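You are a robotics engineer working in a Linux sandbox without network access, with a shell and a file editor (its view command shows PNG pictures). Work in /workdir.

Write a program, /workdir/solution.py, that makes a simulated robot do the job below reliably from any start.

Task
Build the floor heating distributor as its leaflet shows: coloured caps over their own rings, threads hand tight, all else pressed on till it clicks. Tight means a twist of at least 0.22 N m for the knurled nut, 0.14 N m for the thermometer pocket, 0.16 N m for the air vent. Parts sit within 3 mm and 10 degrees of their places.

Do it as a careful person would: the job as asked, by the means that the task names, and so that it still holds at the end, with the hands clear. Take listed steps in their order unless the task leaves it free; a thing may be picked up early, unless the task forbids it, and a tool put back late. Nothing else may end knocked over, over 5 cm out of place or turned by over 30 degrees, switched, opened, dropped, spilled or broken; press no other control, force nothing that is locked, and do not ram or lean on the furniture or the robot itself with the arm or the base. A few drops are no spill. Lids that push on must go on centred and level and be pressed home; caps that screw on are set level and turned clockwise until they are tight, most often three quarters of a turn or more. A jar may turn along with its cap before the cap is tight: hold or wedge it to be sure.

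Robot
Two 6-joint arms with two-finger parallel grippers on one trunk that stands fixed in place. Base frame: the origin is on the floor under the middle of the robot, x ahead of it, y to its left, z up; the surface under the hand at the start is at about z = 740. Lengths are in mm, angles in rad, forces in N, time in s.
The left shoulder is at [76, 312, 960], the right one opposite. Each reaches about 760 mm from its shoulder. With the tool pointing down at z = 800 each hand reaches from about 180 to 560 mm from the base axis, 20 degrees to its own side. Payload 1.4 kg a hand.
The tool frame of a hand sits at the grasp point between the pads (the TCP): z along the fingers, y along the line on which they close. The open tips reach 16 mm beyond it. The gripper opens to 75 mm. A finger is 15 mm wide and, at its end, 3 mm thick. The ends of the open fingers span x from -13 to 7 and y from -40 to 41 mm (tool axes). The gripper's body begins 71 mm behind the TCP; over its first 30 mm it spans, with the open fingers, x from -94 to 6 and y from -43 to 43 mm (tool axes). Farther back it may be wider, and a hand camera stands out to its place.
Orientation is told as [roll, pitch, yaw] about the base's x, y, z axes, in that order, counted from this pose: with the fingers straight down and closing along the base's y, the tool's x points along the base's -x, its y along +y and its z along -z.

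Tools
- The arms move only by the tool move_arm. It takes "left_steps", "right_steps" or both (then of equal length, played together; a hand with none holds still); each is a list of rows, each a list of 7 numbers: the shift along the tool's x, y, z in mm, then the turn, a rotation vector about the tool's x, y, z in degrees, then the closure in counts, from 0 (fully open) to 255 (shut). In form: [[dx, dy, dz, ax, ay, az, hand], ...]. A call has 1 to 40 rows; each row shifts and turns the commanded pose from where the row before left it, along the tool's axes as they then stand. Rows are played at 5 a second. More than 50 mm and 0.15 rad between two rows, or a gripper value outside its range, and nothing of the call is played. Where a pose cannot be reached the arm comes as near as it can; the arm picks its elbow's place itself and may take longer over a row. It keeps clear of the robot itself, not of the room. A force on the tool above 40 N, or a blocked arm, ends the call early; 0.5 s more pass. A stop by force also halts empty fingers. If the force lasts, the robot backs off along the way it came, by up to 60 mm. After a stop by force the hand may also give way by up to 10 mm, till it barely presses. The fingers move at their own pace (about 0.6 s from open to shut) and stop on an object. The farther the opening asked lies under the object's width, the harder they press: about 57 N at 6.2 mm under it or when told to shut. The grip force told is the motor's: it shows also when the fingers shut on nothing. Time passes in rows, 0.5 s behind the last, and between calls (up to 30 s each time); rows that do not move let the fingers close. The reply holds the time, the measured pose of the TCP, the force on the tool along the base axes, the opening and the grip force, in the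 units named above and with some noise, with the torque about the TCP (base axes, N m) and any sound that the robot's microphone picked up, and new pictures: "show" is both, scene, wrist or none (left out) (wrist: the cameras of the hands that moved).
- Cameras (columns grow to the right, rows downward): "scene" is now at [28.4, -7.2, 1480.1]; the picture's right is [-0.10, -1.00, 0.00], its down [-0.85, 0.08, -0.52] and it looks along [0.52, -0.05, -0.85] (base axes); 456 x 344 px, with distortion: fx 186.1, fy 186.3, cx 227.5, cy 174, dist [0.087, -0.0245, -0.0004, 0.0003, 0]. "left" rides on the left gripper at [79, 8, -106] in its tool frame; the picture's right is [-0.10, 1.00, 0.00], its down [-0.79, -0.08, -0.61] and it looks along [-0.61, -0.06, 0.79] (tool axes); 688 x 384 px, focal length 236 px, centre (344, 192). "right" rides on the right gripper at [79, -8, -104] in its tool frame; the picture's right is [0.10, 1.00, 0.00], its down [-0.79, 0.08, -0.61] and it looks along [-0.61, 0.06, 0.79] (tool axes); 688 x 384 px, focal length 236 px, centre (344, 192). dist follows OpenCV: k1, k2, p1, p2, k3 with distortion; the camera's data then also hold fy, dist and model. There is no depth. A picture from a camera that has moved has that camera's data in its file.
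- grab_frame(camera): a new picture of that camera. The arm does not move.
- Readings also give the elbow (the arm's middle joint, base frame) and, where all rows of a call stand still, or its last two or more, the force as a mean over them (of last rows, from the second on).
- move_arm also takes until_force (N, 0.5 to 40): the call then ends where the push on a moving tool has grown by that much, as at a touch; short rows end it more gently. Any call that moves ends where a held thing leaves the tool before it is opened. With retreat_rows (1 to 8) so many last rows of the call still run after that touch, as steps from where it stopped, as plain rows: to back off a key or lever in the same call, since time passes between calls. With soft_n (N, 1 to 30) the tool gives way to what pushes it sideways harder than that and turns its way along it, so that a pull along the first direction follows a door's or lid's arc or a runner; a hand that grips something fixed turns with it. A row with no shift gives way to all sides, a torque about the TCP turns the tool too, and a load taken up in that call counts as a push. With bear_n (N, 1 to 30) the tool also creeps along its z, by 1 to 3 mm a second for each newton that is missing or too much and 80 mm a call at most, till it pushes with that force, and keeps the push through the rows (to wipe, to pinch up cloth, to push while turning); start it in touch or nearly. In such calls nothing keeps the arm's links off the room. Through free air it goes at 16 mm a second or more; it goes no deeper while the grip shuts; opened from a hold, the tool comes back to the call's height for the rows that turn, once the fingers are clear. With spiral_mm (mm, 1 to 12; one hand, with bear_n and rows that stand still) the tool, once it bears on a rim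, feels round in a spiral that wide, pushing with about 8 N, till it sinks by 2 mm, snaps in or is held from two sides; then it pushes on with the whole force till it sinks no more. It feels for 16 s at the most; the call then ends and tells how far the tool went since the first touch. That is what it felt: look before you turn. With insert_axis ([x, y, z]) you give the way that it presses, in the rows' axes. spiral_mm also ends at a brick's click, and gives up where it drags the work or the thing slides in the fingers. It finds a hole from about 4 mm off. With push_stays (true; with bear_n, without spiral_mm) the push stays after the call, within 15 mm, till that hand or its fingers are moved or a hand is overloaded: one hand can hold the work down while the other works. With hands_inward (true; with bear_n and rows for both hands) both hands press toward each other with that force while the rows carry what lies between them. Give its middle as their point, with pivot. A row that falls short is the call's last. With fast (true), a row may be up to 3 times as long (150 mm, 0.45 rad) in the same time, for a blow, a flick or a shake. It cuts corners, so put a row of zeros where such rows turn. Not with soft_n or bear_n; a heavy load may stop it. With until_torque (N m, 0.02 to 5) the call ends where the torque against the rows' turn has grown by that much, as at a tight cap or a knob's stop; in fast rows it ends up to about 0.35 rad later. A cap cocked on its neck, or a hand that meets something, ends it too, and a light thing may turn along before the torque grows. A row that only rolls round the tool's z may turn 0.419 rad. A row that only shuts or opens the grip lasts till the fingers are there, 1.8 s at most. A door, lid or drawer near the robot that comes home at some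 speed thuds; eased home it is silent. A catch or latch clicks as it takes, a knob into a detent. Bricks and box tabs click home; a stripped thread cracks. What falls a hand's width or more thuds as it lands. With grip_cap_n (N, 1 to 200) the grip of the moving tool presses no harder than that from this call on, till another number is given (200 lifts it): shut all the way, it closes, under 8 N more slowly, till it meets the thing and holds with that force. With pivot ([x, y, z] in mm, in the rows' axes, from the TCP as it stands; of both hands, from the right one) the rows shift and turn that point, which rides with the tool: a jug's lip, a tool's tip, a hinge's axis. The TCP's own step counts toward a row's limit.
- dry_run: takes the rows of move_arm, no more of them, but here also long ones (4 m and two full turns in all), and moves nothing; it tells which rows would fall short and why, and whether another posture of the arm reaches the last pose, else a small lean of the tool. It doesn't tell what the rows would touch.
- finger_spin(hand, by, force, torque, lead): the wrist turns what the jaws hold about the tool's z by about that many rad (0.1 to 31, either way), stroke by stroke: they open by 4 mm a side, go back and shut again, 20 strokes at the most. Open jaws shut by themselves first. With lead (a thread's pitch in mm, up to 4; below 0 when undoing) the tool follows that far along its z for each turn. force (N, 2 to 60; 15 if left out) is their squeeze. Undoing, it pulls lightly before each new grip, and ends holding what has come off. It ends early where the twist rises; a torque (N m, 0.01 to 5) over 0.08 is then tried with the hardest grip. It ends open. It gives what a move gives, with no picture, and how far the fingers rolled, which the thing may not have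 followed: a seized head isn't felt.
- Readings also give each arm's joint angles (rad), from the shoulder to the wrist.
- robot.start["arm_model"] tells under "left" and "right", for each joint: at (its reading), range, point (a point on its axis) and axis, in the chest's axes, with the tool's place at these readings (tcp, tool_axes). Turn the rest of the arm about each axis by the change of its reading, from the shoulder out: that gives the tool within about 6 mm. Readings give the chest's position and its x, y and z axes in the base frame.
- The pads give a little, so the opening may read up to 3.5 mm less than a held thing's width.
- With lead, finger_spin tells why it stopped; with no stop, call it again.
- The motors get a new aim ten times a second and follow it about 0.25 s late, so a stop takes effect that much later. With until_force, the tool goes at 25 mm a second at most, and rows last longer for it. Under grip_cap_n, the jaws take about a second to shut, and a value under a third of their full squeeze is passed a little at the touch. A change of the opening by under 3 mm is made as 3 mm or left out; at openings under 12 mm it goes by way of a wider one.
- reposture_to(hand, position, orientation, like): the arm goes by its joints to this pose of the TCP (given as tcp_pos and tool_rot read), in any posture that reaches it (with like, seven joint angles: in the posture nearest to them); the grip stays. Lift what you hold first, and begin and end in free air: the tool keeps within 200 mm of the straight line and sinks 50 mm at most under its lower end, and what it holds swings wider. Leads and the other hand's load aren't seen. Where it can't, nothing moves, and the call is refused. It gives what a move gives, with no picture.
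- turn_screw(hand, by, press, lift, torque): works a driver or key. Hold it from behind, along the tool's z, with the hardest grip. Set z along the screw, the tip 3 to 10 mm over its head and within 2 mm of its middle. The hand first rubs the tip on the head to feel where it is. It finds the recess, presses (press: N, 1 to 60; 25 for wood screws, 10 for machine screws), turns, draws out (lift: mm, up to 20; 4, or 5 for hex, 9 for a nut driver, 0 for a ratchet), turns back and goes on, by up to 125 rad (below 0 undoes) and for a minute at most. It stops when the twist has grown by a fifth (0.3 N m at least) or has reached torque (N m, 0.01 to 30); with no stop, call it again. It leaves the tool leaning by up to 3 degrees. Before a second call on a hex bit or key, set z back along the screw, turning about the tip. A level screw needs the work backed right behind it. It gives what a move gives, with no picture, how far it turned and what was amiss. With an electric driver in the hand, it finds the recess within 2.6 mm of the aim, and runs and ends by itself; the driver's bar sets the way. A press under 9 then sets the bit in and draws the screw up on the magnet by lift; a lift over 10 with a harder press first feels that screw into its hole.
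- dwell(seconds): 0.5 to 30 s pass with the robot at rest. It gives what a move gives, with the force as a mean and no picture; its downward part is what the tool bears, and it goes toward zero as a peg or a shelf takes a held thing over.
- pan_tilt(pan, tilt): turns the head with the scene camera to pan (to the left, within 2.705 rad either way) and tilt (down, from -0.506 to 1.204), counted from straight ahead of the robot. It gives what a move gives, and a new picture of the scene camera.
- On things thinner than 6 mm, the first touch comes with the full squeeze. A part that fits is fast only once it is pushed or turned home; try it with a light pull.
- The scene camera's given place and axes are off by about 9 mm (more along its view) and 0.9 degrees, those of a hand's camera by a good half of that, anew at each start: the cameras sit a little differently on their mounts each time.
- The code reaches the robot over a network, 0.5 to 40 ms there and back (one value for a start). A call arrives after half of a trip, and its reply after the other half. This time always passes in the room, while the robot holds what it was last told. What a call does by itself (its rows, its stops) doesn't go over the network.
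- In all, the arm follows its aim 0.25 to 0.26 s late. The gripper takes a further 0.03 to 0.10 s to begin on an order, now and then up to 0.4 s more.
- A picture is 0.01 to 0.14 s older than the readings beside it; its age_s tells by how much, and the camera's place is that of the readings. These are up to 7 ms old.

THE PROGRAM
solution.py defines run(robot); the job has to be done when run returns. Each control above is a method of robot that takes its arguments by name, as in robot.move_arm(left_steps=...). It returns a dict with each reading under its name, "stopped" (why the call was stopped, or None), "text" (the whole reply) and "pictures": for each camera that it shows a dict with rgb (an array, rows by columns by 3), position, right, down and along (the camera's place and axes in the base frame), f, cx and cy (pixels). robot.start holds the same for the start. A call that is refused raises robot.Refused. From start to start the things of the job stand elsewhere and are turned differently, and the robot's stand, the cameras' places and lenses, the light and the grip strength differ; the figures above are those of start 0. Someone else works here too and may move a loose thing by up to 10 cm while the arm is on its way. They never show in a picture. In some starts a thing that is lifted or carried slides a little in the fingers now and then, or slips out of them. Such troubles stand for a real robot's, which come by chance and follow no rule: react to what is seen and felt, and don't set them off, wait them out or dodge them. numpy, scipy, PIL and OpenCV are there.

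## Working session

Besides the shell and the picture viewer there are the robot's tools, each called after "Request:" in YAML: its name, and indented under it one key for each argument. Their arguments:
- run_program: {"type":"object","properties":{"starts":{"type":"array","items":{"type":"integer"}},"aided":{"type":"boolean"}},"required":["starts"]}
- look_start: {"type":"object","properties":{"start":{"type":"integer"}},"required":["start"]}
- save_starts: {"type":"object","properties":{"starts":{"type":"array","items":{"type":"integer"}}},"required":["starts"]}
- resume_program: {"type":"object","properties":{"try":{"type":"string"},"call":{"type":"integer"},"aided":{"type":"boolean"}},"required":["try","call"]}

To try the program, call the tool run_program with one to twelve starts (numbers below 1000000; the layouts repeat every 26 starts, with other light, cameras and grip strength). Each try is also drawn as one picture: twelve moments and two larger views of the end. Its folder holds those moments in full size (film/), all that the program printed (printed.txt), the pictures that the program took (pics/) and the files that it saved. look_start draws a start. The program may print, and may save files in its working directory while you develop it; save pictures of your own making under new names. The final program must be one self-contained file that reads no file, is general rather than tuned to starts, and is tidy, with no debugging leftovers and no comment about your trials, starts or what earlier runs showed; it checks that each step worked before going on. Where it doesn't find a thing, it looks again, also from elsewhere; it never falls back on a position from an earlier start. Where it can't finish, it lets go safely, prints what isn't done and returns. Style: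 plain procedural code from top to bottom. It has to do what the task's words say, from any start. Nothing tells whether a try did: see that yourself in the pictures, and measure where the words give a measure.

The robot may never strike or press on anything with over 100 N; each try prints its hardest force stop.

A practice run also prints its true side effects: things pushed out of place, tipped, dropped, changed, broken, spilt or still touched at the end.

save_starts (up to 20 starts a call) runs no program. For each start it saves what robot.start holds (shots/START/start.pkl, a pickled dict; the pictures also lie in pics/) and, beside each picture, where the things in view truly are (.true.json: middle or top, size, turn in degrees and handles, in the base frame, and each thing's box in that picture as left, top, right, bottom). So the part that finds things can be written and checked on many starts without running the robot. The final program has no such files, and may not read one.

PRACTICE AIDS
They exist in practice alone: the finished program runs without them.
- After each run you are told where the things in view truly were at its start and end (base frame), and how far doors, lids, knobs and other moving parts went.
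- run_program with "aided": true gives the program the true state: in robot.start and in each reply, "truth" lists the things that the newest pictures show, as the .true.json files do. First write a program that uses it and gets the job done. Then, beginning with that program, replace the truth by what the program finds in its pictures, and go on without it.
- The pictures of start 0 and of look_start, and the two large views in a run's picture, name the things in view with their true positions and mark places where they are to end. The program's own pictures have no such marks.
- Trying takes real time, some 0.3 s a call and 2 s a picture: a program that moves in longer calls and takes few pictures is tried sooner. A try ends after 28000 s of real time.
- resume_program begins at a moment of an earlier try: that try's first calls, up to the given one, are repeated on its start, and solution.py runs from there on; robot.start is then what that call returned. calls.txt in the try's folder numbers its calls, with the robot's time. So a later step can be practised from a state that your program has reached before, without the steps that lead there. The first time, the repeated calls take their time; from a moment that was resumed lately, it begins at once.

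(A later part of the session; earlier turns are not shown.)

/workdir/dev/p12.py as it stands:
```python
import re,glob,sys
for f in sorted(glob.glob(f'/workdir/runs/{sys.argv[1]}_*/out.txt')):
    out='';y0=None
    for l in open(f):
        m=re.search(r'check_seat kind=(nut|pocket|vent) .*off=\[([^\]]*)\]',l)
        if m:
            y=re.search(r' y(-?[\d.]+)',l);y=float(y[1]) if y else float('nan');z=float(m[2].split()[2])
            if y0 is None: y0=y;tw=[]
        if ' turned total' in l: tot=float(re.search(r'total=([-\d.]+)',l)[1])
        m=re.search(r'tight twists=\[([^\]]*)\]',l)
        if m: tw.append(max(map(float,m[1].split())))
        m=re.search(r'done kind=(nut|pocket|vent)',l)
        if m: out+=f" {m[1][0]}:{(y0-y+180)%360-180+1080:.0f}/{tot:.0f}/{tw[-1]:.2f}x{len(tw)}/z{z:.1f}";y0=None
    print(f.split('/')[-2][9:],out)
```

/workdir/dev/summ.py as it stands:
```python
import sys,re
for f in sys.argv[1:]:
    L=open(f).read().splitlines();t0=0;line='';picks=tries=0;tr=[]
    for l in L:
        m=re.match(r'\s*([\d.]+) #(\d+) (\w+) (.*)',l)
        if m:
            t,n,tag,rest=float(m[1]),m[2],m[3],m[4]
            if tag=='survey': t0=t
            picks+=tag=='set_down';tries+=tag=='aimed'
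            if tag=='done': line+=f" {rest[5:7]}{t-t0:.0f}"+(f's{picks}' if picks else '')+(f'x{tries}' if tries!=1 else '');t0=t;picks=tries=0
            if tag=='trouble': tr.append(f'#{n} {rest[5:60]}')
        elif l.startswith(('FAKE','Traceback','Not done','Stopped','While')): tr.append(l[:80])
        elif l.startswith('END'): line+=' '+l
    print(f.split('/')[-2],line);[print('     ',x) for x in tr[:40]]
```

Request:
run_program:
  starts: [43,48,50,49,75,62,64,65,68,70,72,77]
  aided: true

```text
start 43: the program ran to its end; ended at 1938 s after 1020 calls; force stops 0; side effects: none; picture: runs/025_start43/film.png
truly, at the start (base frame, mm): valve insert middle [551.0, 242.0, 779.0], turned -114.0 degrees; valve insert middle [608.0, 456.0, 770.0], turned 147.0 degrees; valve insert middle [723.0, 288.0, 779.0], turned -171.0 degrees; valve insert middle [725.0, 348.0, 779.0], turned -180.0 degrees; knurled nut middle [558.0, -459.0, 758.0], turned 88.0 degrees; knurled nut middle [452.0, -385.0, 749.0], turned -17.0 degrees; knurled nut middle [462.0, -474.0, 749.0], turned 103.0 degrees; knurled nut middle [616.0, -479.0, 758.0], turned -167.0 degrees; red valve cap middle [571.0, -14.0, 760.0], turned 11.0 degrees; yellow valve cap middle [471.0, 111.0, 751.0], turned 166.0 degrees; green valve cap middle [430.0, -214.0, 751.0], turned 25.0 degrees; blue valve cap middle [458.0, -61.0, 751.0], turned 66.0 degrees; thermometer pocket middle [511.0, 451.0, 753.0], turned -24.0 degrees; dial thermometer middle [475.0, 178.0, 762.0], turned -169.0 degrees; air vent middle [625.0, -310.0, 785.0], turned -90.0 degrees; vent cap middle [484.0, -204.0, 748.0], turned 65.0 degrees
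truly, at the end (base frame, mm): valve insert middle [689.0, -34.0, 825.0], turned -165.0 degrees; valve insert middle [690.0, 27.0, 825.0], turned 107.0 degrees; knurled nut middle [690.0, 28.0, 818.0], turned 23.0 degrees; knurled nut middle [690.0, -96.0, 818.0], turned 9.0 degrees; knurled nut middle [690.0, -158.0, 818.0], turned 130.0 degrees; knurled nut middle [690.0, -34.0, 818.0], turned -130.0 degrees; red valve cap middle [690.0, 27.0, 853.0], turned 18.0 degrees; yellow valve cap middle [689.0, -34.0, 853.0], turned 146.0 degrees; green valve cap middle [690.0, -97.0, 853.0], turned 30.0 degrees; blue valve cap middle [690.0, -158.0, 853.0], turned 50.0 degrees; thermometer pocket middle [689.0, 90.0, 798.0], turned 71.0 degrees; dial thermometer middle [689.0, 90.0, 811.0], turned -172.0 degrees; air vent middle [690.0, -220.0, 827.0], turned -82.0 degrees; butterfly handle middle [689.0, 153.0, 821.0], turned 90.0 degrees; yellow t-shirt middle [441.0, 668.0, 772.0], its own corners (two of the hem, then the upper outer ends) [[445.0, 589.0, 741.0], [437.0, 661.0, 741.0], [539.0, 717.0, 741.0], [364.0, 613.0, 741.0]], the middle of its top edge [463.0, 752.0, 745.0], 20% lying open; steel cup middle [230.0, -770.0, 779.0], turned 0.0 degrees

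start 48: the program ran to its end; ended at 1997 s after 1058 calls; force stops 0; side effects: none; picture: runs/025_start48/film.png
truly, at the start (base frame, mm): valve insert middle [664.0, 276.0, 779.0], turned 172.0 degrees; valve insert middle [490.0, 375.0, 770.0], turned 172.0 degrees; valve insert middle [589.0, 145.0, 779.0], turned 136.0 degrees; valve insert middle [475.0, 149.0, 770.0], turned -95.0 degrees; knurled nut middle [439.0, -497.0, 749.0], turned 171.0 degrees; knurled nut middle [412.0, -375.0, 749.0], turned 118.0 degrees; knurled nut middle [554.0, -398.0, 758.0], turned -61.0 degrees; knurled nut middle [624.0, -452.0, 758.0], turned -90.0 degrees; red valve cap middle [447.0, -50.0, 751.0], turned -88.0 degrees; yellow valve cap middle [484.0, 94.0, 751.0], turned -8.0 degrees; green valve cap middle [560.0, -145.0, 760.0], turned -90.0 degrees; blue valve cap middle [473.0, 12.0, 751.0], turned 1.0 degrees; thermometer pocket middle [488.0, 278.0, 753.0], turned -143.0 degrees; dial thermometer middle [567.0, 86.0, 771.0], turned 104.0 degrees; air vent middle [506.0, -129.0, 756.0], turned -99.0 degrees; vent cap middle [440.0, -186.0, 748.0], turned -26.0 degrees
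truly, at the end (base frame, mm): valve insert middle [689.0, -34.0, 825.0], turned 129.0 degrees; valve insert middle [689.0, 28.0, 825.0], turned -100.0 degrees; knurled nut middle [689.0, 28.0, 818.0], turned 172.0 degrees; knurled nut middle [689.0, -96.0, 818.0], turned 143.0 degrees; knurled nut middle [689.0, -158.0, 818.0], turned -58.0 degrees; knurled nut middle [689.0, -34.0, 818.0], turned -60.0 degrees; red valve cap middle [689.0, 28.0, 853.0], turned -142.0 degrees; yellow valve cap middle [689.0, -34.0, 853.0], turned -25.0 degrees; green valve cap middle [688.0, -96.0, 853.0], turned -57.0 degrees; blue valve cap middle [689.0, -158.0, 853.0], turned -19.0 degrees; thermometer pocket middle [689.0, 90.0, 798.0], turned 71.0 degrees; dial thermometer middle [689.0, 90.0, 811.0], turned 110.0 degrees; air vent middle [689.0, -220.0, 827.0], turned 180.0 degrees; butterfly handle middle [689.0, 153.0, 821.0], turned -90.0 degrees; yellow t-shirt middle [441.0, 668.0, 772.0], its own corners (two of the hem, then the upper outer ends) [[445.0, 589.0, 741.0], [437.0, 661.0, 741.0], [539.0, 717.0, 741.0], [364.0, 613.0, 741.0]], the middle of its top edge [463.0, 752.0, 745.0], 20% lying open; steel cup middle [230.0, -770.0, 779.0], turned 0.0 degrees

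start 50: the program ran to its end; ended at 1804 s after 951 calls; force stops 0; side effects: none; picture: runs/025_start50/film.png
truly, at the start (base frame, mm): valve insert middle [598.0, 451.0, 780.0], turned 36.0 degrees; valve insert middle [424.0, 230.0, 770.0], turned 101.0 degrees; valve insert middle [594.0, 388.0, 781.0], turned -59.0 degrees; valve insert middle [504.0, 353.0, 779.0], turned 159.0 degrees; knurled nut middle [540.0, -278.0, 758.0], turned 94.0 degrees; knurled nut middle [594.0, -302.0, 758.0], turned -21.0 degrees; knurled nut middle [399.0, -386.0, 749.0], turned -151.0 degrees; knurled nut middle [602.0, -362.0, 758.0], turned 21.0 degrees; red valve cap middle [418.0, 53.0, 751.0], turned 140.0 degrees; yellow valve cap middle [532.0, 225.0, 760.0], turned 34.0 degrees; green valve cap middle [409.0, -77.0, 751.0], turned -109.0 degrees; blue valve cap middle [470.0, -24.0, 757.0], turned 115.0 degrees; thermometer pocket middle [655.0, 326.0, 762.0], turned -7.0 degrees; dial thermometer middle [450.0, 379.0, 762.0], turned -15.0 degrees; air vent middle [575.0, -210.0, 785.0], turned -90.0 degrees; vent cap middle [452.0, -193.0, 748.0], turned -132.0 degrees
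truly, at the end (base frame, mm): valve insert middle [640.0, 128.0, 825.0], turned 98.0 degrees; valve insert middle [640.0, 66.0, 825.0], turned 129.0 degrees; knurled nut middle [640.0, -58.0, 818.0], turned 123.0 degrees; knurled nut middle [640.0, 4.0, 818.0], turned 0.0 degrees; knurled nut middle [640.0, 128.0, 818.0], turned -82.0 degrees; knurled nut middle [640.0, 66.0, 818.0], turned 52.0 degrees; red valve cap middle [640.0, 128.0, 853.0], turned 164.0 degrees; yellow valve cap middle [640.0, 66.0, 853.0], turned -67.0 degrees; green valve cap middle [640.0, 4.0, 853.0], turned -114.0 degrees; blue valve cap middle [640.0, -58.0, 853.0], turned 15.0 degrees; thermometer pocket middle [640.0, 190.0, 798.0], turned 44.0 degrees; dial thermometer middle [640.0, 190.0, 811.0], turned -48.0 degrees; air vent middle [640.0, -120.0, 827.0], turned -82.0 degrees; vent cap middle [640.0, -120.0, 858.0], turned 117.0 degrees; butterfly handle middle [640.0, 253.0, 821.0], turned 90.0 degrees; steel cup middle [180.0, -670.0, 779.0], turned 0.0 degrees

start 49: the program ran to its end; ended at 1751 s after 932 calls; force stops 0; side effects: none; picture: runs/025_start49/film.png
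truly, at the start (base frame, mm): valve insert middle [374.0, 209.0, 770.0], turned -110.0 degrees; valve insert middle [480.0, 238.0, 779.0], turned 113.0 degrees; valve insert middle [587.0, 393.0, 779.0], turned -142.0 degrees; valve insert middle [420.0, 217.0, 770.0], turned -98.0 degrees; knurled nut middle [316.0, -419.0, 749.0], turned -83.0 degrees; knurled nut middle [524.0, -398.0, 758.0], turned -147.0 degrees; knurled nut middle [375.0, -379.0, 749.0], turned 51.0 degrees; knurled nut middle [549.0, -499.0, 755.0], turned 83.0 degrees; red valve cap middle [442.0, -91.0, 760.0], turned 33.0 degrees; yellow valve cap middle [598.0, 300.0, 760.0], turned 122.0 degrees; green valve cap middle [331.0, -147.0, 751.0], turned 87.0 degrees; blue valve cap middle [440.0, -7.0, 760.0], turned 9.0 degrees; thermometer pocket middle [371.0, 145.0, 753.0], turned 0.0 degrees; dial thermometer middle [579.0, 228.0, 771.0], turned 14.0 degrees; air vent middle [525.0, -310.0, 785.0], turned -90.0 degrees; vent cap middle [318.0, -205.0, 748.0], turned -146.0 degrees
truly, at the end (base frame, mm): valve insert middle [589.0, -34.0, 825.0], turned -131.0 degrees; valve insert middle [589.0, -96.0, 825.0], turned 167.0 degrees; valve insert middle [589.0, 28.0, 825.0], turned -114.0 degrees; knurled nut middle [589.0, -96.0, 818.0], turned -10.0 degrees; knurled nut middle [589.0, 28.0, 818.0], turned -119.0 degrees; knurled nut middle [589.0, -34.0, 818.0], turned 82.0 degrees; knurled nut middle [589.0, -158.0, 818.0], turned -72.0 degrees; red valve cap middle [589.0, 28.0, 853.0], turned 52.0 degrees; yellow valve cap middle [589.0, -34.0, 853.0], turned 133.0 degrees; green valve cap middle [589.0, -96.0, 853.0], turned 57.0 degrees; blue valve cap middle [589.0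, -158.0, 853.0], turned -26.0 degrees; thermometer pocket middle [589.0, 90.0, 798.0], turned -143.0 degrees; dial thermometer middle [589.0, 90.0, 811.0], turned 2.0 degrees; air vent middle [589.0, -220.0, 827.0], turned -78.0 degrees; vent cap middle [589.0, -220.0, 858.0], turned 173.0 degrees; butterfly handle middle [589.0, 153.0, 821.0], turned 90.0 degrees

start 75: the program ran to its end; ended at 1912 s after 1024 calls; force stops 0; side effects: none; picture: runs/025_start75/film.png
truly, at the start (base frame, mm): valve insert middle [374.0, 209.0, 770.0], turned -110.0 degrees; valve insert middle [480.0, 238.0, 779.0], turned 113.0 degrees; valve insert middle [587.0, 393.0, 779.0], turned -142.0 degrees; valve insert middle [420.0, 217.0, 770.0], turned -98.0 degrees; knurled nut middle [316.0, -419.0, 749.0], turned -83.0 degrees; knurled nut middle [524.0, -398.0, 758.0], turned -147.0 degrees; knurled nut middle [375.0, -379.0, 749.0], turned 51.0 degrees; knurled nut middle [549.0, -499.0, 755.0], turned 83.0 degrees; red valve cap middle [442.0, -91.0, 760.0], turned 33.0 degrees; yellow valve cap middle [598.0, 300.0, 760.0], turned 122.0 degrees; green valve cap middle [331.0, -147.0, 751.0], turned 87.0 degrees; blue valve cap middle [440.0, -7.0, 760.0], turned 9.0 degrees; thermometer pocket middle [371.0, 145.0, 753.0], turned 0.0 degrees; dial thermometer middle [579.0, 228.0, 771.0], turned 14.0 degrees; air vent middle [525.0, -310.0, 785.0], turned -90.0 degrees; vent cap middle [318.0, -205.0, 748.0], turned -146.0 degrees
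truly, at the end (base frame, mm): valve insert middle [590.0, -35.0, 825.0], turned -142.0 degrees; valve insert middle [590.0, -97.0, 825.0], turned 171.0 degrees; valve insert middle [590.0, 27.0, 825.0], turned -113.0 degrees; knurled nut middle [589.0, -159.0, 818.0], turned -24.0 degrees; knurled nut middle [590.0, 27.0, 818.0], turned -124.0 degrees; knurled nut middle [589.0, -97.0, 818.0], turned 69.0 degrees; knurled nut middle [590.0, -35.0, 818.0], turned -176.0 degrees; red valve cap middle [590.0, 27.0, 853.0], turned 51.0 degrees; yellow valve cap middle [590.0, -35.0, 853.0], turned 144.0 degrees; green valve cap middle [590.0, -97.0, 853.0], turned 59.0 degrees; blue valve cap middle [590.0, -159.0, 853.0], turned -22.0 degrees; thermometer pocket middle [590.0, 89.0, 798.0], turned -147.0 degrees; dial thermometer middle [590.0, 89.0, 811.0], turned 0.0 degrees; air vent middle [589.0, -221.0, 827.0], turned -78.0 degrees; vent cap middle [589.0, -221.0, 858.0], turned 179.0 degrees; butterfly handle middle [590.0, 152.0, 821.0], turned -89.0 degrees

start 62: the program ran to its end; ended at 1966 s after 1080 calls; force stops 0; side effects: none; picture: runs/025_start62/film.png
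truly, at the start (base frame, mm): valve insert middle [471.0, 42.0, 770.0], turned -42.0 degrees; valve insert middle [577.0, 210.0, 779.0], turned -161.0 degrees; valve insert middle [584.0, 412.0, 770.0], turned -10.0 degrees; valve insert middle [492.0, 106.0, 770.0], turned -136.0 degrees; knurled nut middle [557.0, -435.0, 758.0], turned -90.0 degrees; knurled nut middle [465.0, -475.0, 749.0], turned 94.0 degrees; knurled nut middle [522.0, -514.0, 755.0], turned -124.0 degrees; knurled nut middle [651.0, -498.0, 758.0], turned -168.0 degrees; red valve cap middle [423.0, -139.0, 751.0], turned -52.0 degrees; yellow valve cap middle [392.0, 166.0, 751.0], turned -146.0 degrees; green valve cap middle [569.0, -367.0, 760.0], turned -140.0 degrees; blue valve cap middle [501.0, -90.0, 751.0], turned -117.0 degrees; thermometer pocket middle [704.0, 287.0, 762.0], turned 71.0 degrees; dial thermometer middle [634.0, 218.0, 771.0], turned 63.0 degrees; air vent middle [661.0, -346.0, 765.0], turned -122.0 degrees; vent cap middle [467.0, -205.0, 748.0], turned -60.0 degrees
truly, at the end (base frame, mm): valve insert middle [689.0, -22.0, 825.0], turned -57.0 degrees; valve insert middle [690.0, -83.0, 825.0], turned -160.0 degrees; knurled nut middle [689.0, -22.0, 818.0], turned -58.0 degrees; knurled nut middle [689.0, -146.0, 818.0], turned 112.0 degrees; knurled nut middle [689.0, -208.0, 818.0], turned 136.0 degrees; knurled nut middle [689.0, -84.0, 818.0], turned -145.0 degrees; red valve cap middle [689.0, -22.0, 853.0], turned -81.0 degrees; yellow valve cap middle [690.0, -83.0, 853.0], turned -179.0 degrees; green valve cap middle [689.0, -146.0, 853.0], turned -119.0 degrees; blue valve cap middle [689.0, -208.0, 853.0], turned -134.0 degrees; thermometer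 pocket middle [689.0, 40.0, 798.0], turned 72.0 degrees; dial thermometer middle [689.0, 40.0, 811.0], turned 7.0 degrees; air vent middle [689.0, -270.0, 827.0], turned -167.0 degrees; vent cap middle [689.0, -270.0, 858.0], turned -69.0 degrees; butterfly handle middle [689.0, 103.0, 821.0], turned 90.0 degrees; yellow t-shirt middle [441.0, 618.0, 772.0], its own corners (two of the hem, then the upper outer ends) [[445.0, 539.0, 741.0], [437.0, 611.0, 741.0], [539.0, 667.0, 741.0], [364.0, 563.0, 741.0]], the middle of its top edge [463.0, 702.0, 745.0], 20% lying open

start 64: the program ran to its end; ended at 1894 s after 971 calls; force stops 0; side effects: none; picture: runs/025_start64/film.png
truly, at the start (base frame, mm): valve insert middle [449.0, 340.0, 770.0], turned -38.0 degrees; valve insert middle [527.0, 215.0, 779.0], turned -165.0 degrees; valve insert middle [561.0, 556.0, 770.0], turned -41.0 degrees; valve insert middle [655.0, 449.0, 779.0], turned -15.0 degrees; knurled nut middle [549.0, -345.0, 758.0], turned 171.0 degrees; knurled nut middle [473.0, -387.0, 754.0], turned 138.0 degrees; knurled nut middle [581.0, -266.0, 758.0], turned -180.0 degrees; knurled nut middle [443.0, -292.0, 749.0], turned 34.0 degrees; red valve cap middle [413.0, -7.0, 751.0], turned 49.0 degrees; yellow valve cap middle [625.0, 334.0, 760.0], turned 161.0 degrees; green valve cap middle [421.0, -81.0, 751.0], turned -86.0 degrees; blue valve cap middle [495.0, 120.0, 760.0], turned -40.0 degrees; thermometer pocket middle [420.0, 277.0, 753.0], turned 139.0 degrees; dial thermometer middle [511.0, 317.0, 771.0], turned 53.0 degrees; air vent middle [518.0, -272.0, 765.0], turned 74.0 degrees; vent cap middle [449.0, -154.0, 748.0], turned 30.0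 degrees
truly, at the end (base frame, mm): valve insert middle [639.0, 66.0, 825.0], turned -64.0 degrees; valve insert middle [640.0, -58.0, 825.0], turned 175.0 degrees; valve insert middle [639.0, 128.0, 825.0], turned -84.0 degrees; valve insert middle [639.0, 4.0, 825.0], turned -56.0 degrees; knurled nut middle [639.0, 66.0, 818.0], turned -159.0 degrees; knurled nut middle [639.0, -58.0, 818.0], turned -97.0 degrees; knurled nut middle [639.0, 4.0, 818.0], turned -163.0 degrees; knurled nut middle [639.0, 128.0, 818.0], turned 48.0 degrees; red valve cap middle [639.0, 128.0, 853.0], turned 75.0 degrees; yellow valve cap middle [639.0, 66.0, 853.0], turned 152.0 degrees; green valve cap middle [639.0, 4.0, 853.0], turned -87.0 degrees; blue valve cap middle [640.0, -58.0, 853.0], turned -60.0 degrees; thermometer pocket middle [639.0, 190.0, 798.0], turned 80.0 degrees; dial thermometer middle [639.0, 190.0, 811.0], turned 61.0 degrees; air vent middle [639.0, -120.0, 827.0], turned 177.0 degrees; vent cap middle [639.0, -120.0, 858.0], turned -101.0 degrees

start 65: the program ran to its end; ended at 2004 s after 1098 calls; force stops 3, the hardest at 40 N; side effects: none; picture: runs/025_start65/film.png
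truly, at the start (base frame, mm): valve insert middle [431.0, 321.0, 770.0], turned 4.0 degrees; valve insert middle [509.0, 82.0, 779.0], turned 60.0 degrees; valve insert middle [446.0, 384.0, 770.0], turned -15.0 degrees; valve insert middle [457.0, 68.0, 770.0], turned -69.0 degrees; knurled nut middle [411.0, -438.0, 749.0], turned -124.0 degrees; knurled nut middle [490.0, -391.0, 758.0], turned -26.0 degrees; knurled nut middle [574.0, -385.0, 758.0], turned -90.0 degrees; knurled nut middle [488.0, -497.0, 755.0], turned -164.0 degrees; red valve cap middle [536.0, 14.0, 760.0], turned 179.0 degrees; yellow valve cap middle [650.0, 305.0, 760.0], turned -157.0 degrees; green valve cap middle [505.0, -185.0, 760.0], turned -163.0 degrees; blue valve cap middle [468.0, -19.0, 757.0], turned 56.0 degrees; thermometer pocket middle [526.0, 230.0, 762.0], turned 139.0 degrees; dial thermometer middle [461.0, 241.0, 762.0], turned 44.0 degrees; air vent middle [590.0, -443.0, 765.0], turned 166.0 degrees; vent cap middle [443.0, -328.0, 748.0], turned 122.0 degrees
truly, at the end (base frame, mm): valve insert middle [640.0, -35.0, 825.0], turned 44.0 degrees; valve insert middle [639.0, -97.0, 825.0], turned -62.0 degrees; valve insert middle [639.0, 27.0, 825.0], turned -65.0 degrees; knurled nut middle [639.0, -97.0, 818.0], turned -90.0 degrees; knurled nut middle [639.0, -159.0, 818.0], turned -7.0 degrees; knurled nut middle [640.0, -35.0, 818.0], turned -64.0 degrees; knurled nut middle [640.0, 27.0, 818.0], turned -36.0 degrees; red valve cap middle [639.0, 27.0, 853.0], turned -175.0 degrees; yellow valve cap middle [640.0, -35.0, 853.0], turned -123.0 degrees; green valve cap middle [639.0, -97.0, 853.0], turned -160.0 degrees; blue valve cap middle [639.0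, -159.0, 853.0], turned 73.0 degrees; thermometer pocket middle [640.0, 89.0, 798.0], turned 72.0 degrees; dial thermometer middle [640.0, 89.0, 811.0], turned 31.0 degrees; air vent middle [639.0, -221.0, 827.0], turned -147.0 degrees; vent cap middle [639.0, -221.0, 858.0], turned -78.0 degrees; butterfly handle middle [640.0, 152.0, 821.0], turned 90.0 degrees

start 68: the program ran to its end; ended at 1681 s after 860 calls; force stops 0; side effects: none; picture: runs/025_start68/film.png
truly, at the start (base frame, mm): valve insert middle [439.0, 403.0, 779.0], turned -29.0 degrees; valve insert middle [601.0, 381.0, 779.0], turned -15.0 degrees; valve insert middle [389.0, 319.0, 770.0], turned 105.0 degrees; valve insert middle [528.0, 441.0, 770.0], turned 147.0 degrees; knurled nut middle [297.0, -376.0, 749.0], turned 12.0 degrees; knurled nut middle [364.0, -477.0, 749.0], turned 12.0 degrees; knurled nut middle [446.0, -384.0, 758.0], turned -14.0 degrees; knurled nut middle [532.0, -496.0, 756.0], turned 75.0 degrees; red valve cap middle [320.0, -13.0, 751.0], turned 13.0 degrees; yellow valve cap middle [387.0, 143.0, 751.0], turned -166.0 degrees; green valve cap middle [379.0, -166.0, 751.0], turned -176.0 degrees; blue valve cap middle [467.0, 31.0, 760.0], turned 165.0 degrees; thermometer pocket middle [555.0, 233.0, 762.0], turned 22.0 degrees; dial thermometer middle [552.0, 302.0, 771.0], turned 108.0 degrees; air vent middle [437.0, -533.0, 756.0], turned -92.0 degrees; vent cap middle [308.0, -323.0, 748.0], turned -150.0 degrees
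truly, at the end (base frame, mm): valve insert middle [590.0, 28.0, 825.0], turned -53.0 degrees; valve insert middle [590.0, -96.0, 825.0], turned 61.0 degrees; valve insert middle [590.0, -34.0, 825.0], turned 92.0 degrees; knurled nut middle [589.0, -158.0, 818.0], turned 124.0 degrees; knurled nut middle [589.0, -34.0, 818.0], turned 90.0 degrees; knurled nut middle [589.0, 28.0, 818.0], turned 14.0 degrees; knurled nut middle [589.0, -96.0, 818.0], turned 177.0 degrees; red valve cap middle [590.0, 28.0, 853.0], turned 54.0 degrees; yellow valve cap middle [590.0, -34.0, 853.0], turned 168.0 degrees; green valve cap middle [590.0, -96.0, 853.0], turned 176.0 degrees; blue valve cap middle [589.0, -158.0, 853.0], turned 141.0 degrees; thermometer pocket middle [589.0, 90.0, 798.0], turned 53.0 degrees; dial thermometer middle [589.0, 90.0, 811.0], turned 90.0 degrees; air vent middle [589.0, -220.0, 827.0], turned -91.0 degrees; vent cap middle [589.0, -220.0, 858.0], turned -42.0 degrees; butterfly handle middle [589.0, 153.0, 821.0], turned 90.0 degrees

start 70: the program ran to its end; ended at 1700 s after 899 calls; force stops 0; side effects: none; picture: runs/025_start70/film.png
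truly, at the start (base frame, mm): valve insert middle [580.0, 380.0, 779.0], turned 19.0 degrees; valve insert middle [409.0, 475.0, 770.0], turned 179.0 degrees; valve insert middle [591.0, 553.0, 779.0], turned 147.0 degrees; valve insert middle [451.0, 398.0, 779.0], turned -134.0 degrees; knurled nut middle [457.0, -235.0, 758.0], turned -90.0 degrees; knurled nut middle [340.0, -282.0, 749.0], turned -59.0 degrees; knurled nut middle [504.0, -293.0, 758.0], turned -148.0 degrees; knurled nut middle [558.0, -303.0, 758.0], turned -92.0 degrees; red valve cap middle [393.0, 32.0, 751.0], turned -108.0 degrees; yellow valve cap middle [384.0, 275.0, 751.0], turned 56.0 degrees; green valve cap middle [309.0, 0.0, 751.0], turned -102.0 degrees; blue valve cap middle [424.0, 122.0, 759.0], turned -48.0 degrees; thermometer pocket middle [443.0, 581.0, 753.0], turned 118.0 degrees; dial thermometer middle [622.0, 436.0, 771.0], turned 155.0 degrees; air vent middle [407.0, -252.0, 756.0], turned -97.0 degrees; vent cap middle [498.0, -137.0, 757.0], turned 59.0 degrees
truly, at the end (base frame, mm): valve insert middle [589.0, 178.0, 825.0], turned 2.0 degrees; valve insert middle [589.0, 54.0, 825.0], turned 125.0 degrees; valve insert middle [588.0, 116.0, 825.0], turned 101.0 degrees; valve insert middle [589.0, -8.0, 825.0], turned 176.0 degrees; knurled nut middle [589.0, -8.0, 818.0], turned -80.0 degrees; knurled nut middle [589.0, 178.0, 818.0], turned -16.0 degrees; knurled nut middle [589.0, 116.0, 818.0], turned -64.0 degrees; knurled nut middle [589.0, 54.0, 818.0], turned -82.0 degrees; red valve cap middle [589.0, 178.0, 853.0], turned -83.0 degrees; yellow valve cap middle [588.0, 116.0, 853.0], turned -40.0 degrees; green valve cap middle [589.0,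 54.0, 853.0], turned -59.0 degrees; blue valve cap middle [589.0, -8.0, 853.0], turned -155.0 degrees; thermometer pocket middle [589.0, 240.0, 798.0], turned 85.0 degrees; dial thermometer middle [589.0, 240.0, 811.0], turned 134.0 degrees; air vent middle [589.0, -70.0, 827.0], turned -146.0 degrees; vent cap middle [589.0, -70.0, 858.0], turned 94.0 degrees

start 72: the program ran to its end; ended at 1960 s after 1104 calls; force stops 0; side effects: none; picture: runs/025_start72/film.png
truly, at the start (base frame, mm): valve insert middle [432.0, 422.0, 770.0], turned -86.0 degrees; valve insert middle [587.0, 352.0, 779.0], turned -17.0 degrees; valve insert middle [613.0, 281.0, 779.0], turned -77.0 degrees; valve insert middle [557.0, 394.0, 779.0], turned 100.0 degrees; knurled nut middle [457.0, -385.0, 758.0], turned -90.0 degrees; knurled nut middle [422.0, -457.0, 755.0], turned -62.0 degrees; knurled nut middle [265.0, -390.0, 749.0], turned 12.0 degrees; knurled nut middle [554.0, -473.0, 758.0], turned 9.0 degrees; red valve cap middle [335.0, 5.0, 751.0], turned -53.0 degrees; yellow valve cap middle [348.0, 93.0, 751.0], turned -32.0 degrees; green valve cap middle [394.0, -188.0, 751.0], turned -143.0 degrees; blue valve cap middle [469.0, -119.0, 760.0], turned 90.0 degrees; thermometer pocket middle [413.0, 68.0, 753.0], turned -160.0 degrees; dial thermometer middle [562.0, 454.0, 762.0], turned 114.0 degrees; air vent middle [395.0, -388.0, 756.0], turned 107.0 degrees; vent cap middle [437.0, -289.0, 757.0], turned -164.0 degrees
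truly, at the end (base frame, mm): valve insert middle [590.0, -34.0, 825.0], turned -144.0 degrees; valve insert middle [589.0, 28.0, 825.0], turned -51.0 degrees; knurled nut middle [589.0, 28.0, 818.0], turned -58.0 degrees; knurled nut middle [589.0, -96.0, 818.0], turned -55.0 degrees; knurled nut middle [589.0, -158.0, 818.0], turned 24.0 degrees; knurled nut middle [589.0, -34.0, 818.0], turned 44.0 degrees; red valve cap middle [589.0, 28.0, 853.0], turned -25.0 degrees; yellow valve cap middle [590.0, -34.0, 853.0], turned -64.0 degrees; green valve cap middle [589.0, -96.0, 853.0], turned -138.0 degrees; blue valve cap middle [590.0, -158.0, 853.0], turned 81.0 degrees; thermometer pocket middle [589.0, 90.0, 798.0], turned 68.0 degrees; dial thermometer middle [589.0, 90.0, 811.0], turned 79.0 degrees; air vent middle [589.0, -220.0, 827.0], turned -175.0 degrees; vent cap middle [589.0, -220.0, 858.0], turned -157.0 degrees; butterfly handle middle [590.0, 153.0, 821.0], turned -89.0 degrees; yellow t-shirt middle [341.0, 668.0, 772.0], its own corners (two of the hem, then the upper outer ends) [[345.0, 589.0, 741.0], [337.0, 661.0, 741.0], [439.0, 717.0, 741.0], [264.0, 613.0, 741.0]], the middle of its top edge [363.0, 752.0, 745.0], 20% lying open

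start 77: the program ran to its end; ended at 1903 s after 1021 calls; force stops 0; side effects: none; picture: runs/025_start77/film.png
truly, at the start (base frame, mm): valve insert middle [418.0, 400.0, 770.0], turned 179.0 degrees; valve insert middle [535.0, 115.0, 779.0], turned 105.0 degrees; valve insert middle [626.0, 328.0, 779.0], turned 41.0 degrees; knurled nut middle [507.0, -335.0, 758.0], turned -90.0 degrees; knurled nut middle [551.0, -416.0, 758.0], turned -116.0 degrees; knurled nut middle [598.0, -349.0, 758.0], turned -116.0 degrees; knurled nut middle [374.0, -432.0, 749.0], turned 12.0 degrees; red valve cap middle [435.0, 8.0, 751.0], turned -159.0 degrees; yellow valve cap middle [410.0, 111.0, 751.0], turned -71.0 degrees; green valve cap middle [390.0, -193.0, 751.0], turned 49.0 degrees; blue valve cap middle [527.0, -40.0, 760.0], turned 121.0 degrees; thermometer pocket middle [442.0, 434.0, 751.0], turned 139.0 degrees; dial thermometer middle [443.0, 343.0, 762.0], turned -68.0 degrees; air vent middle [575.0, -260.0, 785.0], turned -90.0 degrees; vent cap middle [471.0, -180.0, 748.0], turned 86.0 degrees; butterfly handle middle [430.0, -121.0, 749.0], turned 93.0 degrees
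truly, at the end (base frame, mm): valve insert middle [639.0, 15.0, 825.0], turned 137.0 degrees; valve insert middle [638.0, -46.0, 825.0], turned 92.0 degrees; valve insert middle [638.0, 77.0, 825.0], turned -132.0 degrees; knurled nut middle [638.0, 78.0, 818.0], turned -63.0 degrees; knurled nut middle [638.0, 16.0, 818.0], turned -85.0 degrees; knurled nut middle [638.0, -46.0, 818.0], turned -99.0 degrees; knurled nut middle [638.0, -108.0, 818.0], turned 49.0 degrees; red valve cap middle [638.0, 77.0, 853.0], turned -140.0 degrees; yellow valve cap middle [639.0, 15.0, 853.0], turned -92.0 degrees; green valve cap middle [638.0, -46.0, 853.0], turned 57.0 degrees; blue valve cap middle [638.0, -108.0, 853.0], turned 113.0 degrees; thermometer pocket middle [638.0, 140.0, 798.0], turned -105.0 degrees; dial thermometer middle [638.0, 140.0, 811.0], turned -89.0 degrees; air vent middle [638.0, -170.0, 827.0], turned -81.0 degrees; vent cap middle [638.0, -170.0, 858.0], turned 75.0 degrees; butterfly handle middle [638.0, 203.0, 821.0], turned 90.0 degrees
```

```bash
cd /workdir; python3 dev/summ.py runs/025_*/out.txt | cut -c1-260; grep -H "built\|Not done" runs/025_*/out.txt; python3 dev/p11.py 025; python3 dev/p12.py 025 | cut -c1-220; cat runs/025_*/out.txt | grep -o "heard.*" | sort | uniq -c
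```

```text
025_start43  in52 in65s1 in73s1 in71s1 nu261s1 nu213 nu198 nu191 re47x2 ye43 gr34 bl38 po228s1 ve180 di46 ti53 ha71s1 END 1937.7 real 7101 cpu 79
      #218 the part is not where it was
025_start48  in55 in34 in105s1 in72s1 nu280s1 nu204 nu212s1 nu182 re52 ye44 gr47x2 bl35 po220x5 ve197s1 di50 ti54 ha76s3 END 1996.6 real 7456 cpu 84
      #105 the jaws closed to 21 mm on a part of 13 mm
      #110 the part cannot be taken
025_start49  in58 in42 in39 in33 nu234s1 nu236 nu169 nu160 re40 ye40x2 gr38 bl33 po196 ve158 di76x6 ti54 ha68s1 END 1751.4 real 7400 cpu 76
      #159 stopped in row 6 (right hand): the held thing left the 
      #268 stopped in row 5 (right hand): the held thing left the 
025_start50  in51 in31 in34 in34 nu199s1 nu218 nu212 nu187 re43 ye39 gr39 bl40 po203s1 ve160 di57x3 ti93s2 ha88s1x3 END 1804.3 real 6863 cpu 75
      #441 the part is not where it was
025_start62  in68x2 in31 in71s1 in94s1x2 nu226 nu222 nu209 nu197s1 re35 ye35 gr36 bl32 po232s2 ve201s1 di66x3 ti55 ha82s1x3 END 1965.6 real 7608 cpu 88
      #175 the jaws closed to 21 mm on a part of 13 mm
025_start64  in52 in34 in34 in70x3 nu285s1 nu207 nu208 nu163 re45 ye39 gr41 bl32 po221s1 ve165 di46 ti95s1x2 ha85s1x3 END 1894.0 real 7697 cpu 80
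      #191 stopped in row 5 (left hand): the held thing left the t
      #211 stopped in row 10 (left hand): the held thing left the 
025_start65  in57 in41 in41 in48 nu252x5 nu196 nu243x4 nu274s1x11 re38 ye35 gr50x2 bl34 po212s1 ve192s1 di46 ti93s1 ha78s1 END 2003.7 real 8409 cpu 83
      #452 the jaws closed to 28 mm on a part of 34 mm
      #455 stopped in row 3 (right hand): the force on the tool pa
      While lifting the right hand: stopped in row 3 (right hand): the force on the to
      #487 stopped in row 14 (right hand): the force on the tool p
      #603 the part does not go in
025_start68  in59 in34 in48 in40 nu192 nu172 nu176x2 nu166 re47 ye44 gr34 bl31 po210s1 ve185s1 di42 ti56 ha70s1 END 1680.7 real 6350 cpu 72
025_start70  in58 in33 in34 in34 nu152 nu250s1x4 nu192 nu170x2 re40 ye50 gr34 bl46 po207s1x2 ve155 di48 ti52 ha69s1 END 1699.7 real 6542 cpu 76
      #225 stopped in row 3 (right hand): the held thing left the 
      #538 the part is not where it was
025_start72  in61 in55 in34 in34 nu193 nu230x3 nu284s2x11 nu277s1 re41 ye41 gr32 bl29 po198s1 ve159 di56x3 ti48 ha111s1x6 END 1959.6 real 7223 cpu 99
      #82 stopped in row 5 (left hand): the held thing left the t
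      #454 the part does not go in
      #545 stopped in row 5 (right hand): the held thing left the 
      #555 the part is not where it was
      #571 stopped in row 4 (right hand): the held thing left the 
      #589 stopped in row 18 (right hand): the held thing left the
025_start75  in56 in43 in40 in34 nu188 nu230x2 nu190 nu179 re38 ye36 gr42 bl36 po213 ve166 di58x3 ti54 ha230s3x11 END 1912.2 real 7901 cpu 81
      #329 the part is not where it was
      #884 stopped in row 11 (left hand): the held thing left the 
      #991 the part does not go in
025_start77  in56 in34 in41 in40 nu220 nu251x4 nu218 nu193x2 re39 ye42 gr34 bl32 po225s1 ve185x5 di61x3 ti79s1 ha75s1 END 1902.9 real 7363 cpu 77
      #481 the part is not where it was
      #933 the part cannot be taken
runs/025_start43/out.txt:The distributor is built.
runs/025_start48/out.txt:The distributor is built.
runs/025_start49/out.txt:The distributor is built.
runs/025_start50/out.txt:The distributor is built.
runs/025_start62/out.txt:The distributor is built.
runs/025_start64/out.txt:The distributor is built.
runs/025_start65/out.txt:The distributor is built.
runs/025_start68/out.txt:The distributor is built.
runs/025_start70/out.txt:The distributor is built.
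runs/025_start72/out.txt:The distributor is built.
runs/025_start75/out.txt:The distributor is built.
runs/025_start77/out.txt:The distributor is built.
0.25 0.35 1 err 0.32 ez 0.02 first 0 ok 0.00
0.35 0.42 2 err 0.58 ez 0.97 first 2 ok 0.50
0.42 0.5 4 err 0.30 ez 1.04 first 4 ok 1.00
0.5 0.6 13 err 0.53 ez 0.99 first 11 ok 0.91
0.6 0.8 103 err 0.63 ez 0.79 first 76 ok 0.83
0.8 3 174 err 0.65 ez 0.65 first 115 ok 0.83
1 208 174
2 34 14
3 20 11
4 10 3
5 8 3
6 5 2
7 3 0
8 3 0
9 3 1
10 3 0
tilt 110 122 19 ok 0.79 a ok -1.88 a fail [-2.1 -1.2 -1.5 -1.5]
tilt 122 128 41 ok 0.78 a ok -1.56 a fail [-1.8 -1.3 -1.  -1.5  0.4 -2.  -0.8 -1.2 -2.2]
tilt 128 134 42 ok 0.95 a ok -1.48 a fail [-1.7 -1.7]
tilt 134 140 37 ok 0.92 a ok -1.16 a fail [-0.9 -1.7 -0.9]
tilt 140 146 34 ok 0.82 a ok -1.00 a fail [-0.4 -0.6 -0.7 -0.7 -0.8 -0.2]
tilt 146 181 35 ok 0.71 a ok -0.78 a fail [-0.7  0.3 -1.2 -0.8 -1.  -0.8 -1.  -1.1  0.1 -0.7]
a -9 -2 24 21 | later 24 8
a -2 -1.5 54 48 | later 15 5
a -1.5 -1 61 54 | later 17 6
a -1 -0.5 43 30 | later 6 1
a -0.5 0 20 18 | later 9 6
a 0 0.5 6 3 | later 8 5
a 0.5 1 0 0 | later 2 1
a 1 9 0 0 | later 8 2
43  n:1089/1095/0.43x1/z-0.5 n:1092/1079/0.42x1/z-0.4 n:1091/1092/0.44x1/z-0.2 n:1097/1101/0.35x2/z-0.0 p:1080/1061/0.50x3/z0.7 v:1081/1086/0.57x2/z-0.2
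48  n:1099/1088/0.55x2/z-0.1 n:1092/1085/0.49x1/z-0.4 n:1098/1089/0.59x2/z-0.2 n:1098/1110/0.45x2/z-0.3 p:1080/1068/0.42x2/z0.4 v:1074/1067/0.35x1/z-0.4
49  n:1093/1089/0.43x2/z-0.1 n:1096/1106/0.46x2/z-0.1 n:1090/1083/0.43x1/z0.1 n:1094/1090/0.37x1/z0.0 p:1080/1062/0.33x3/z1.1 v:1080/1077/0.36x1/z1.3
50  n:1092/1088/0.46x1/z-0.2 n:1093/1089/0.52x2/z-0.2 n:1090/1086/0.46x2/z-0.5 n:1092/1087/0.48x1/z-0.1 p:1079/1093/0.38x1/z0.4 v:1080/1081/0.53x1/z0.4
62  n:1092/1116/0.36x2/z-0.3 n:1100/1105/0.51x2/z-0.6 n:1099/1106/0.48x3/z-0.5 n:1093/1097/0.50x1/z-0.4 p:1073/1062/0.32x1/z0.5 v:1080/1070/0.63x2/z-0.1
64  n:1092/1080/0.45x1/z-0.2 n:1091/1095/0.45x1/z-0.1 n:1091/1088/0.44x1/z-0.3 n:1091/1077/0.45x1/z-0.5 p:1080/1088/0.32x2/z0.6 v:1080/1071/0.65x1/z-0.2
65  n:1093/1092/0.46x1/z-0.2 n:1092/1094/0.46x1/z-0.2 n:1091/957/0.49x4/z-0.1 n:1095/1063/0.43x1/z0.1 p:1080/1083/0.45x1/z0.5 v:1079/1063/0.56x1/z0.4
68  n:1094/1096/0.44x2/z0.0 n:1088/1084/0.53x1/z-0.1 n:1090/1084/0.46x1/z-0.4 n:1092/1077/0.51x2/z-0.2 p:1080/1087/0.35x1/z-0.0 v:1080/1079/0.39x1/z0.9
70  n:1090/1086/0.47x1/z-0.3 n:1090/1100/0.45x1/z-0.2 n:1098/1098/0.48x2/z0.1 n:1090/1090/0.46x1/z-0.6 p:1080/1087/0.34x1/z0.7 v:1077/1071/0.36x1/z0.3
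72  n:1094/1095/0.50x2/z-0.1 n:1091/1108/0.39x1/z0.0 n:1089/1076/0.50x1/z-0.1 n:1091/1093/0.47x1/z0.1 p:1080/1082/0.37x1/z-0.1 v:1079/1076/0.37x1/z1.9
75  n:1094/1095/0.49x1/z-0.2 n:1093/1076/0.65x2/z-0.2 n:1090/1088/0.44x1/z0.2 n:1097/1095/0.32x2/z0.1 p:1080/1053/0.40x4/z0.7 v:1078/1059/0.34x2/z1.7
77  n:1095/1121/0.54x3/z-0.0 n:1089/1086/0.46x1/z-0.1 n:1095/1102/0.39x2/z-0.6 n:1090/1101/0.47x1/z-0.1 p:1080/1059/0.31x3/z0.3 v:1079/1073/0.43x1/z-0.1
     84 heard: snap
      4 heard: thud
```

```bash
cd /workdir; cat dev/p11.py; grep -H -B3 -A2 "thud" runs/025_*/out.txt | cut -c1-190
```

```text
from lib import *
rows=[]
for run in sorted(os.path.basename(os.path.dirname(f)) for pat in sys.argv[1:] for f in glob.glob(f'/workdir/runs/{pat}_*/out.txt')):
    L=read_log(run);last=None;cur=None
    for x in L:
        if x[0]!='note':
            if x[0]=='move_arm': last=x[2]
            continue
        tag,v=x[1],x[2]
        if tag=='put_in': kind,arm,tool,n=v['kind'],v['arm'],v['tool'],0
        if tag=='aimed':
            n+=1;q=last[arm+'_joint angles'];away=unit(tool[:2,2]-tool[:2,0]);want=v['mouth'][:2]+v['along']*away+v['across']*np.array([-away[1],away[0]])
            T=frame(last[arm+'_tcp_pos'],spin(last[arm+'_tool_rot'][2]*EZ)@spin(last[arm+'_tool_rot'][1]*EY)@spin(last[arm+'_tool_rot'][0]*EX)@DOWN)
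            bend=joints_for(1 if arm=='left' else -1,T)[1]
            cur=dict(run=run,kind=kind,n=n,bend=bend,err=length(v['foot'][:2]-want),ez=v['foot'][2]-v['mouth'][2]-2.5,tilt=np.degrees(np.arccos(tool[2,2])),mouth=v['mouth'][2],ok=0,along=v['along']-4*(0.55+tool[2,0]),across=v['across'],a=(v['foot'][:2]-v['mouth'][:2])@away);rows.append(cur)
        if tag=='feel': cur['ok']=int(v['foot'][2]<cur['mouth']-3.5)
pickle.dump(rows,open('/tmp/p11.pkl','wb'))
for lo,hi in ((-1,.25),(.25,.35),(.35,.42),(.42,.5),(.5,.6),(.6,.8),(.8,3)):
    r=[x for x in rows if lo<=x['bend']<hi];f=[x for x in r if x['n']==1]
    if r: print(lo,hi,len(r),'err %.2f'%np.mean([x['err'] for x in r]),'ez %.2f'%np.mean([abs(x['ez']) for x in r]),'first',len(f),'ok %.2f'%np.mean([x['ok'] for x in f] or [0]))
for n in range(1,11):
    r=[x for x in rows if x['n']==n];print(n,len(r),sum(x['ok'] for x in r))
for lo,hi in ((110,122),(122,128),(128,134),(134,140),(140,146),(146,181)):
    f=[x for x in rows if lo<=x['tilt']<hi and x['n']==1]
    if f: print('tilt',lo,hi,len(f),'ok %.2f'%np.mean([x['ok'] for x in f]),'a ok %.2f'%np.mean([x['a'] for x in f if x['ok']]),'a fail',np.round([x['a'] for x in f if not x['ok']],1))
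for lo,hi in ((-9,-2),(-2,-1.5),(-1.5,-1),(-1,-.5),(-.5,0),(0,.5),(.5,1),(1,9)):
    f=[x for x in rows if lo<=x['a']<hi and x['n']==1];g=[x for x in rows if lo<=x['a']<hi and x['n']>1];print('a',lo,hi,len(f),sum(x['ok'] for x in f),'| later',len(g),sum(x['ok'] for x in g))
runs/025_start49/out.txt- 263.5 #158 see_hold kind=nut mark=0.60 loose=0.62 slid=True pose=[ -45.6 -429.2   35.2]t23h-90 d=[-1.56 -3.44  1.39] a=0.5 TRUE-EST=[ 2.6 -1.3 -0.4] t23 y83.0
runs/025_start49/out.txt- 263.5 #158 deliver seat=inf place=1.95
runs/025_start49/out.txt- 263.5 #158 set_down kind=nut tool=[-112.3 -515.3   10.6]t133h6 pose=[-104. -518.   -9.]t0h-165
runs/025_start49/out.txt: 267.3 #159 heard: thud
runs/025_start49/out.txt-nut: stopped in row 6 (right hand): the held thing left the tool; the commanded pose is now the measured one.
runs/025_start49/out.txt- 267.3 #159 trouble text=stopped in row 6 (right hand): the held thing left the tool; the commanded pose is now the measured one
--
runs/025_start64/out.txt- 349.2 #210 see_hold kind=nut mark=0.48 loose=0.43 slid=False pose=[-264.2 -241.7   27.6]t1h-41 d=[-0.47 -0.14 -0.07] a=0.3 TRUE-EST=[ 0.1 -0.2 -0.6] t1 y36.0
runs/025_start64/out.txt- 349.2 #210 deliver seat=0.41 place=inf
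runs/025_start64/out.txt- 349.2 #210 put_in kind=nut arm=left tool=[-7.8 95.2 82.8]t138h-15
runs/025_start64/out.txt: 352.0 #211 heard: thud
runs/025_start64/out.txt-nut: stopped in row 10 (left hand): the held thing left the tool; the commanded pose is now the measured one.
runs/025_start64/out.txt- 352.0 #211 trouble text=stopped in row 10 (left hand): the held thing left the tool; the commanded pose is now the measured one
--
runs/025_start72/out.txt-1040.7 #588 see_hold kind=nut mark=0.82 loose=0.79 slid=False pose=[-328.7 -364.8   31. ]t0h81 d=[-0.71  0.47  0.13] a=0.3 TRUE-EST=[-1.3  0.7 -0. ] t0 y0.0
runs/025_start72/out.txt-1040.7 #588 deliver seat=0.38 place=inf
runs/025_start72/out.txt-1040.7 #588 put_in kind=nut arm=right tool=[ -7.3 -95.4  85.1]t150h15
runs/025_start72/out.txt:1045.6 #589 heard: thud
runs/025_start72/out.txt-nut: stopped in row 18 (right hand): the held thing left the tool; the commanded pose is now the measured one.
runs/025_start72/out.txt-1045.6 #589 trouble text=stopped in row 18 (right hand): the held thing left the tool; the commanded pose is now the measured one
--
runs/025_start75/out.txt-1719.4 #883 see_hold kind=handle mark=0.92 loose=0.86 slid=False pose=[-314.6  -15.9   37.1]t92h59 d=[ 0.82 -0.01  0.75] a=1.8
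runs/025_start75/out.txt-1719.4 #883 deliver seat=0.95 place=inf
runs/025_start75/out.txt-1719.4 #883 put_in kind=handle arm=left tool=[-10.7 217.9  80.3]t124h1
runs/025_start75/out.txt:1723.2 #884 heard: thud
runs/025_start75/out.txt-handle: stopped in row 11 (left hand): the held thing left the tool; the commanded pose is now the measured one.
runs/025_start75/out.txt-1723.2 #884 trouble text=stopped in row 11 (left hand): the held thing left the tool; the commanded pose is now the measured one
```

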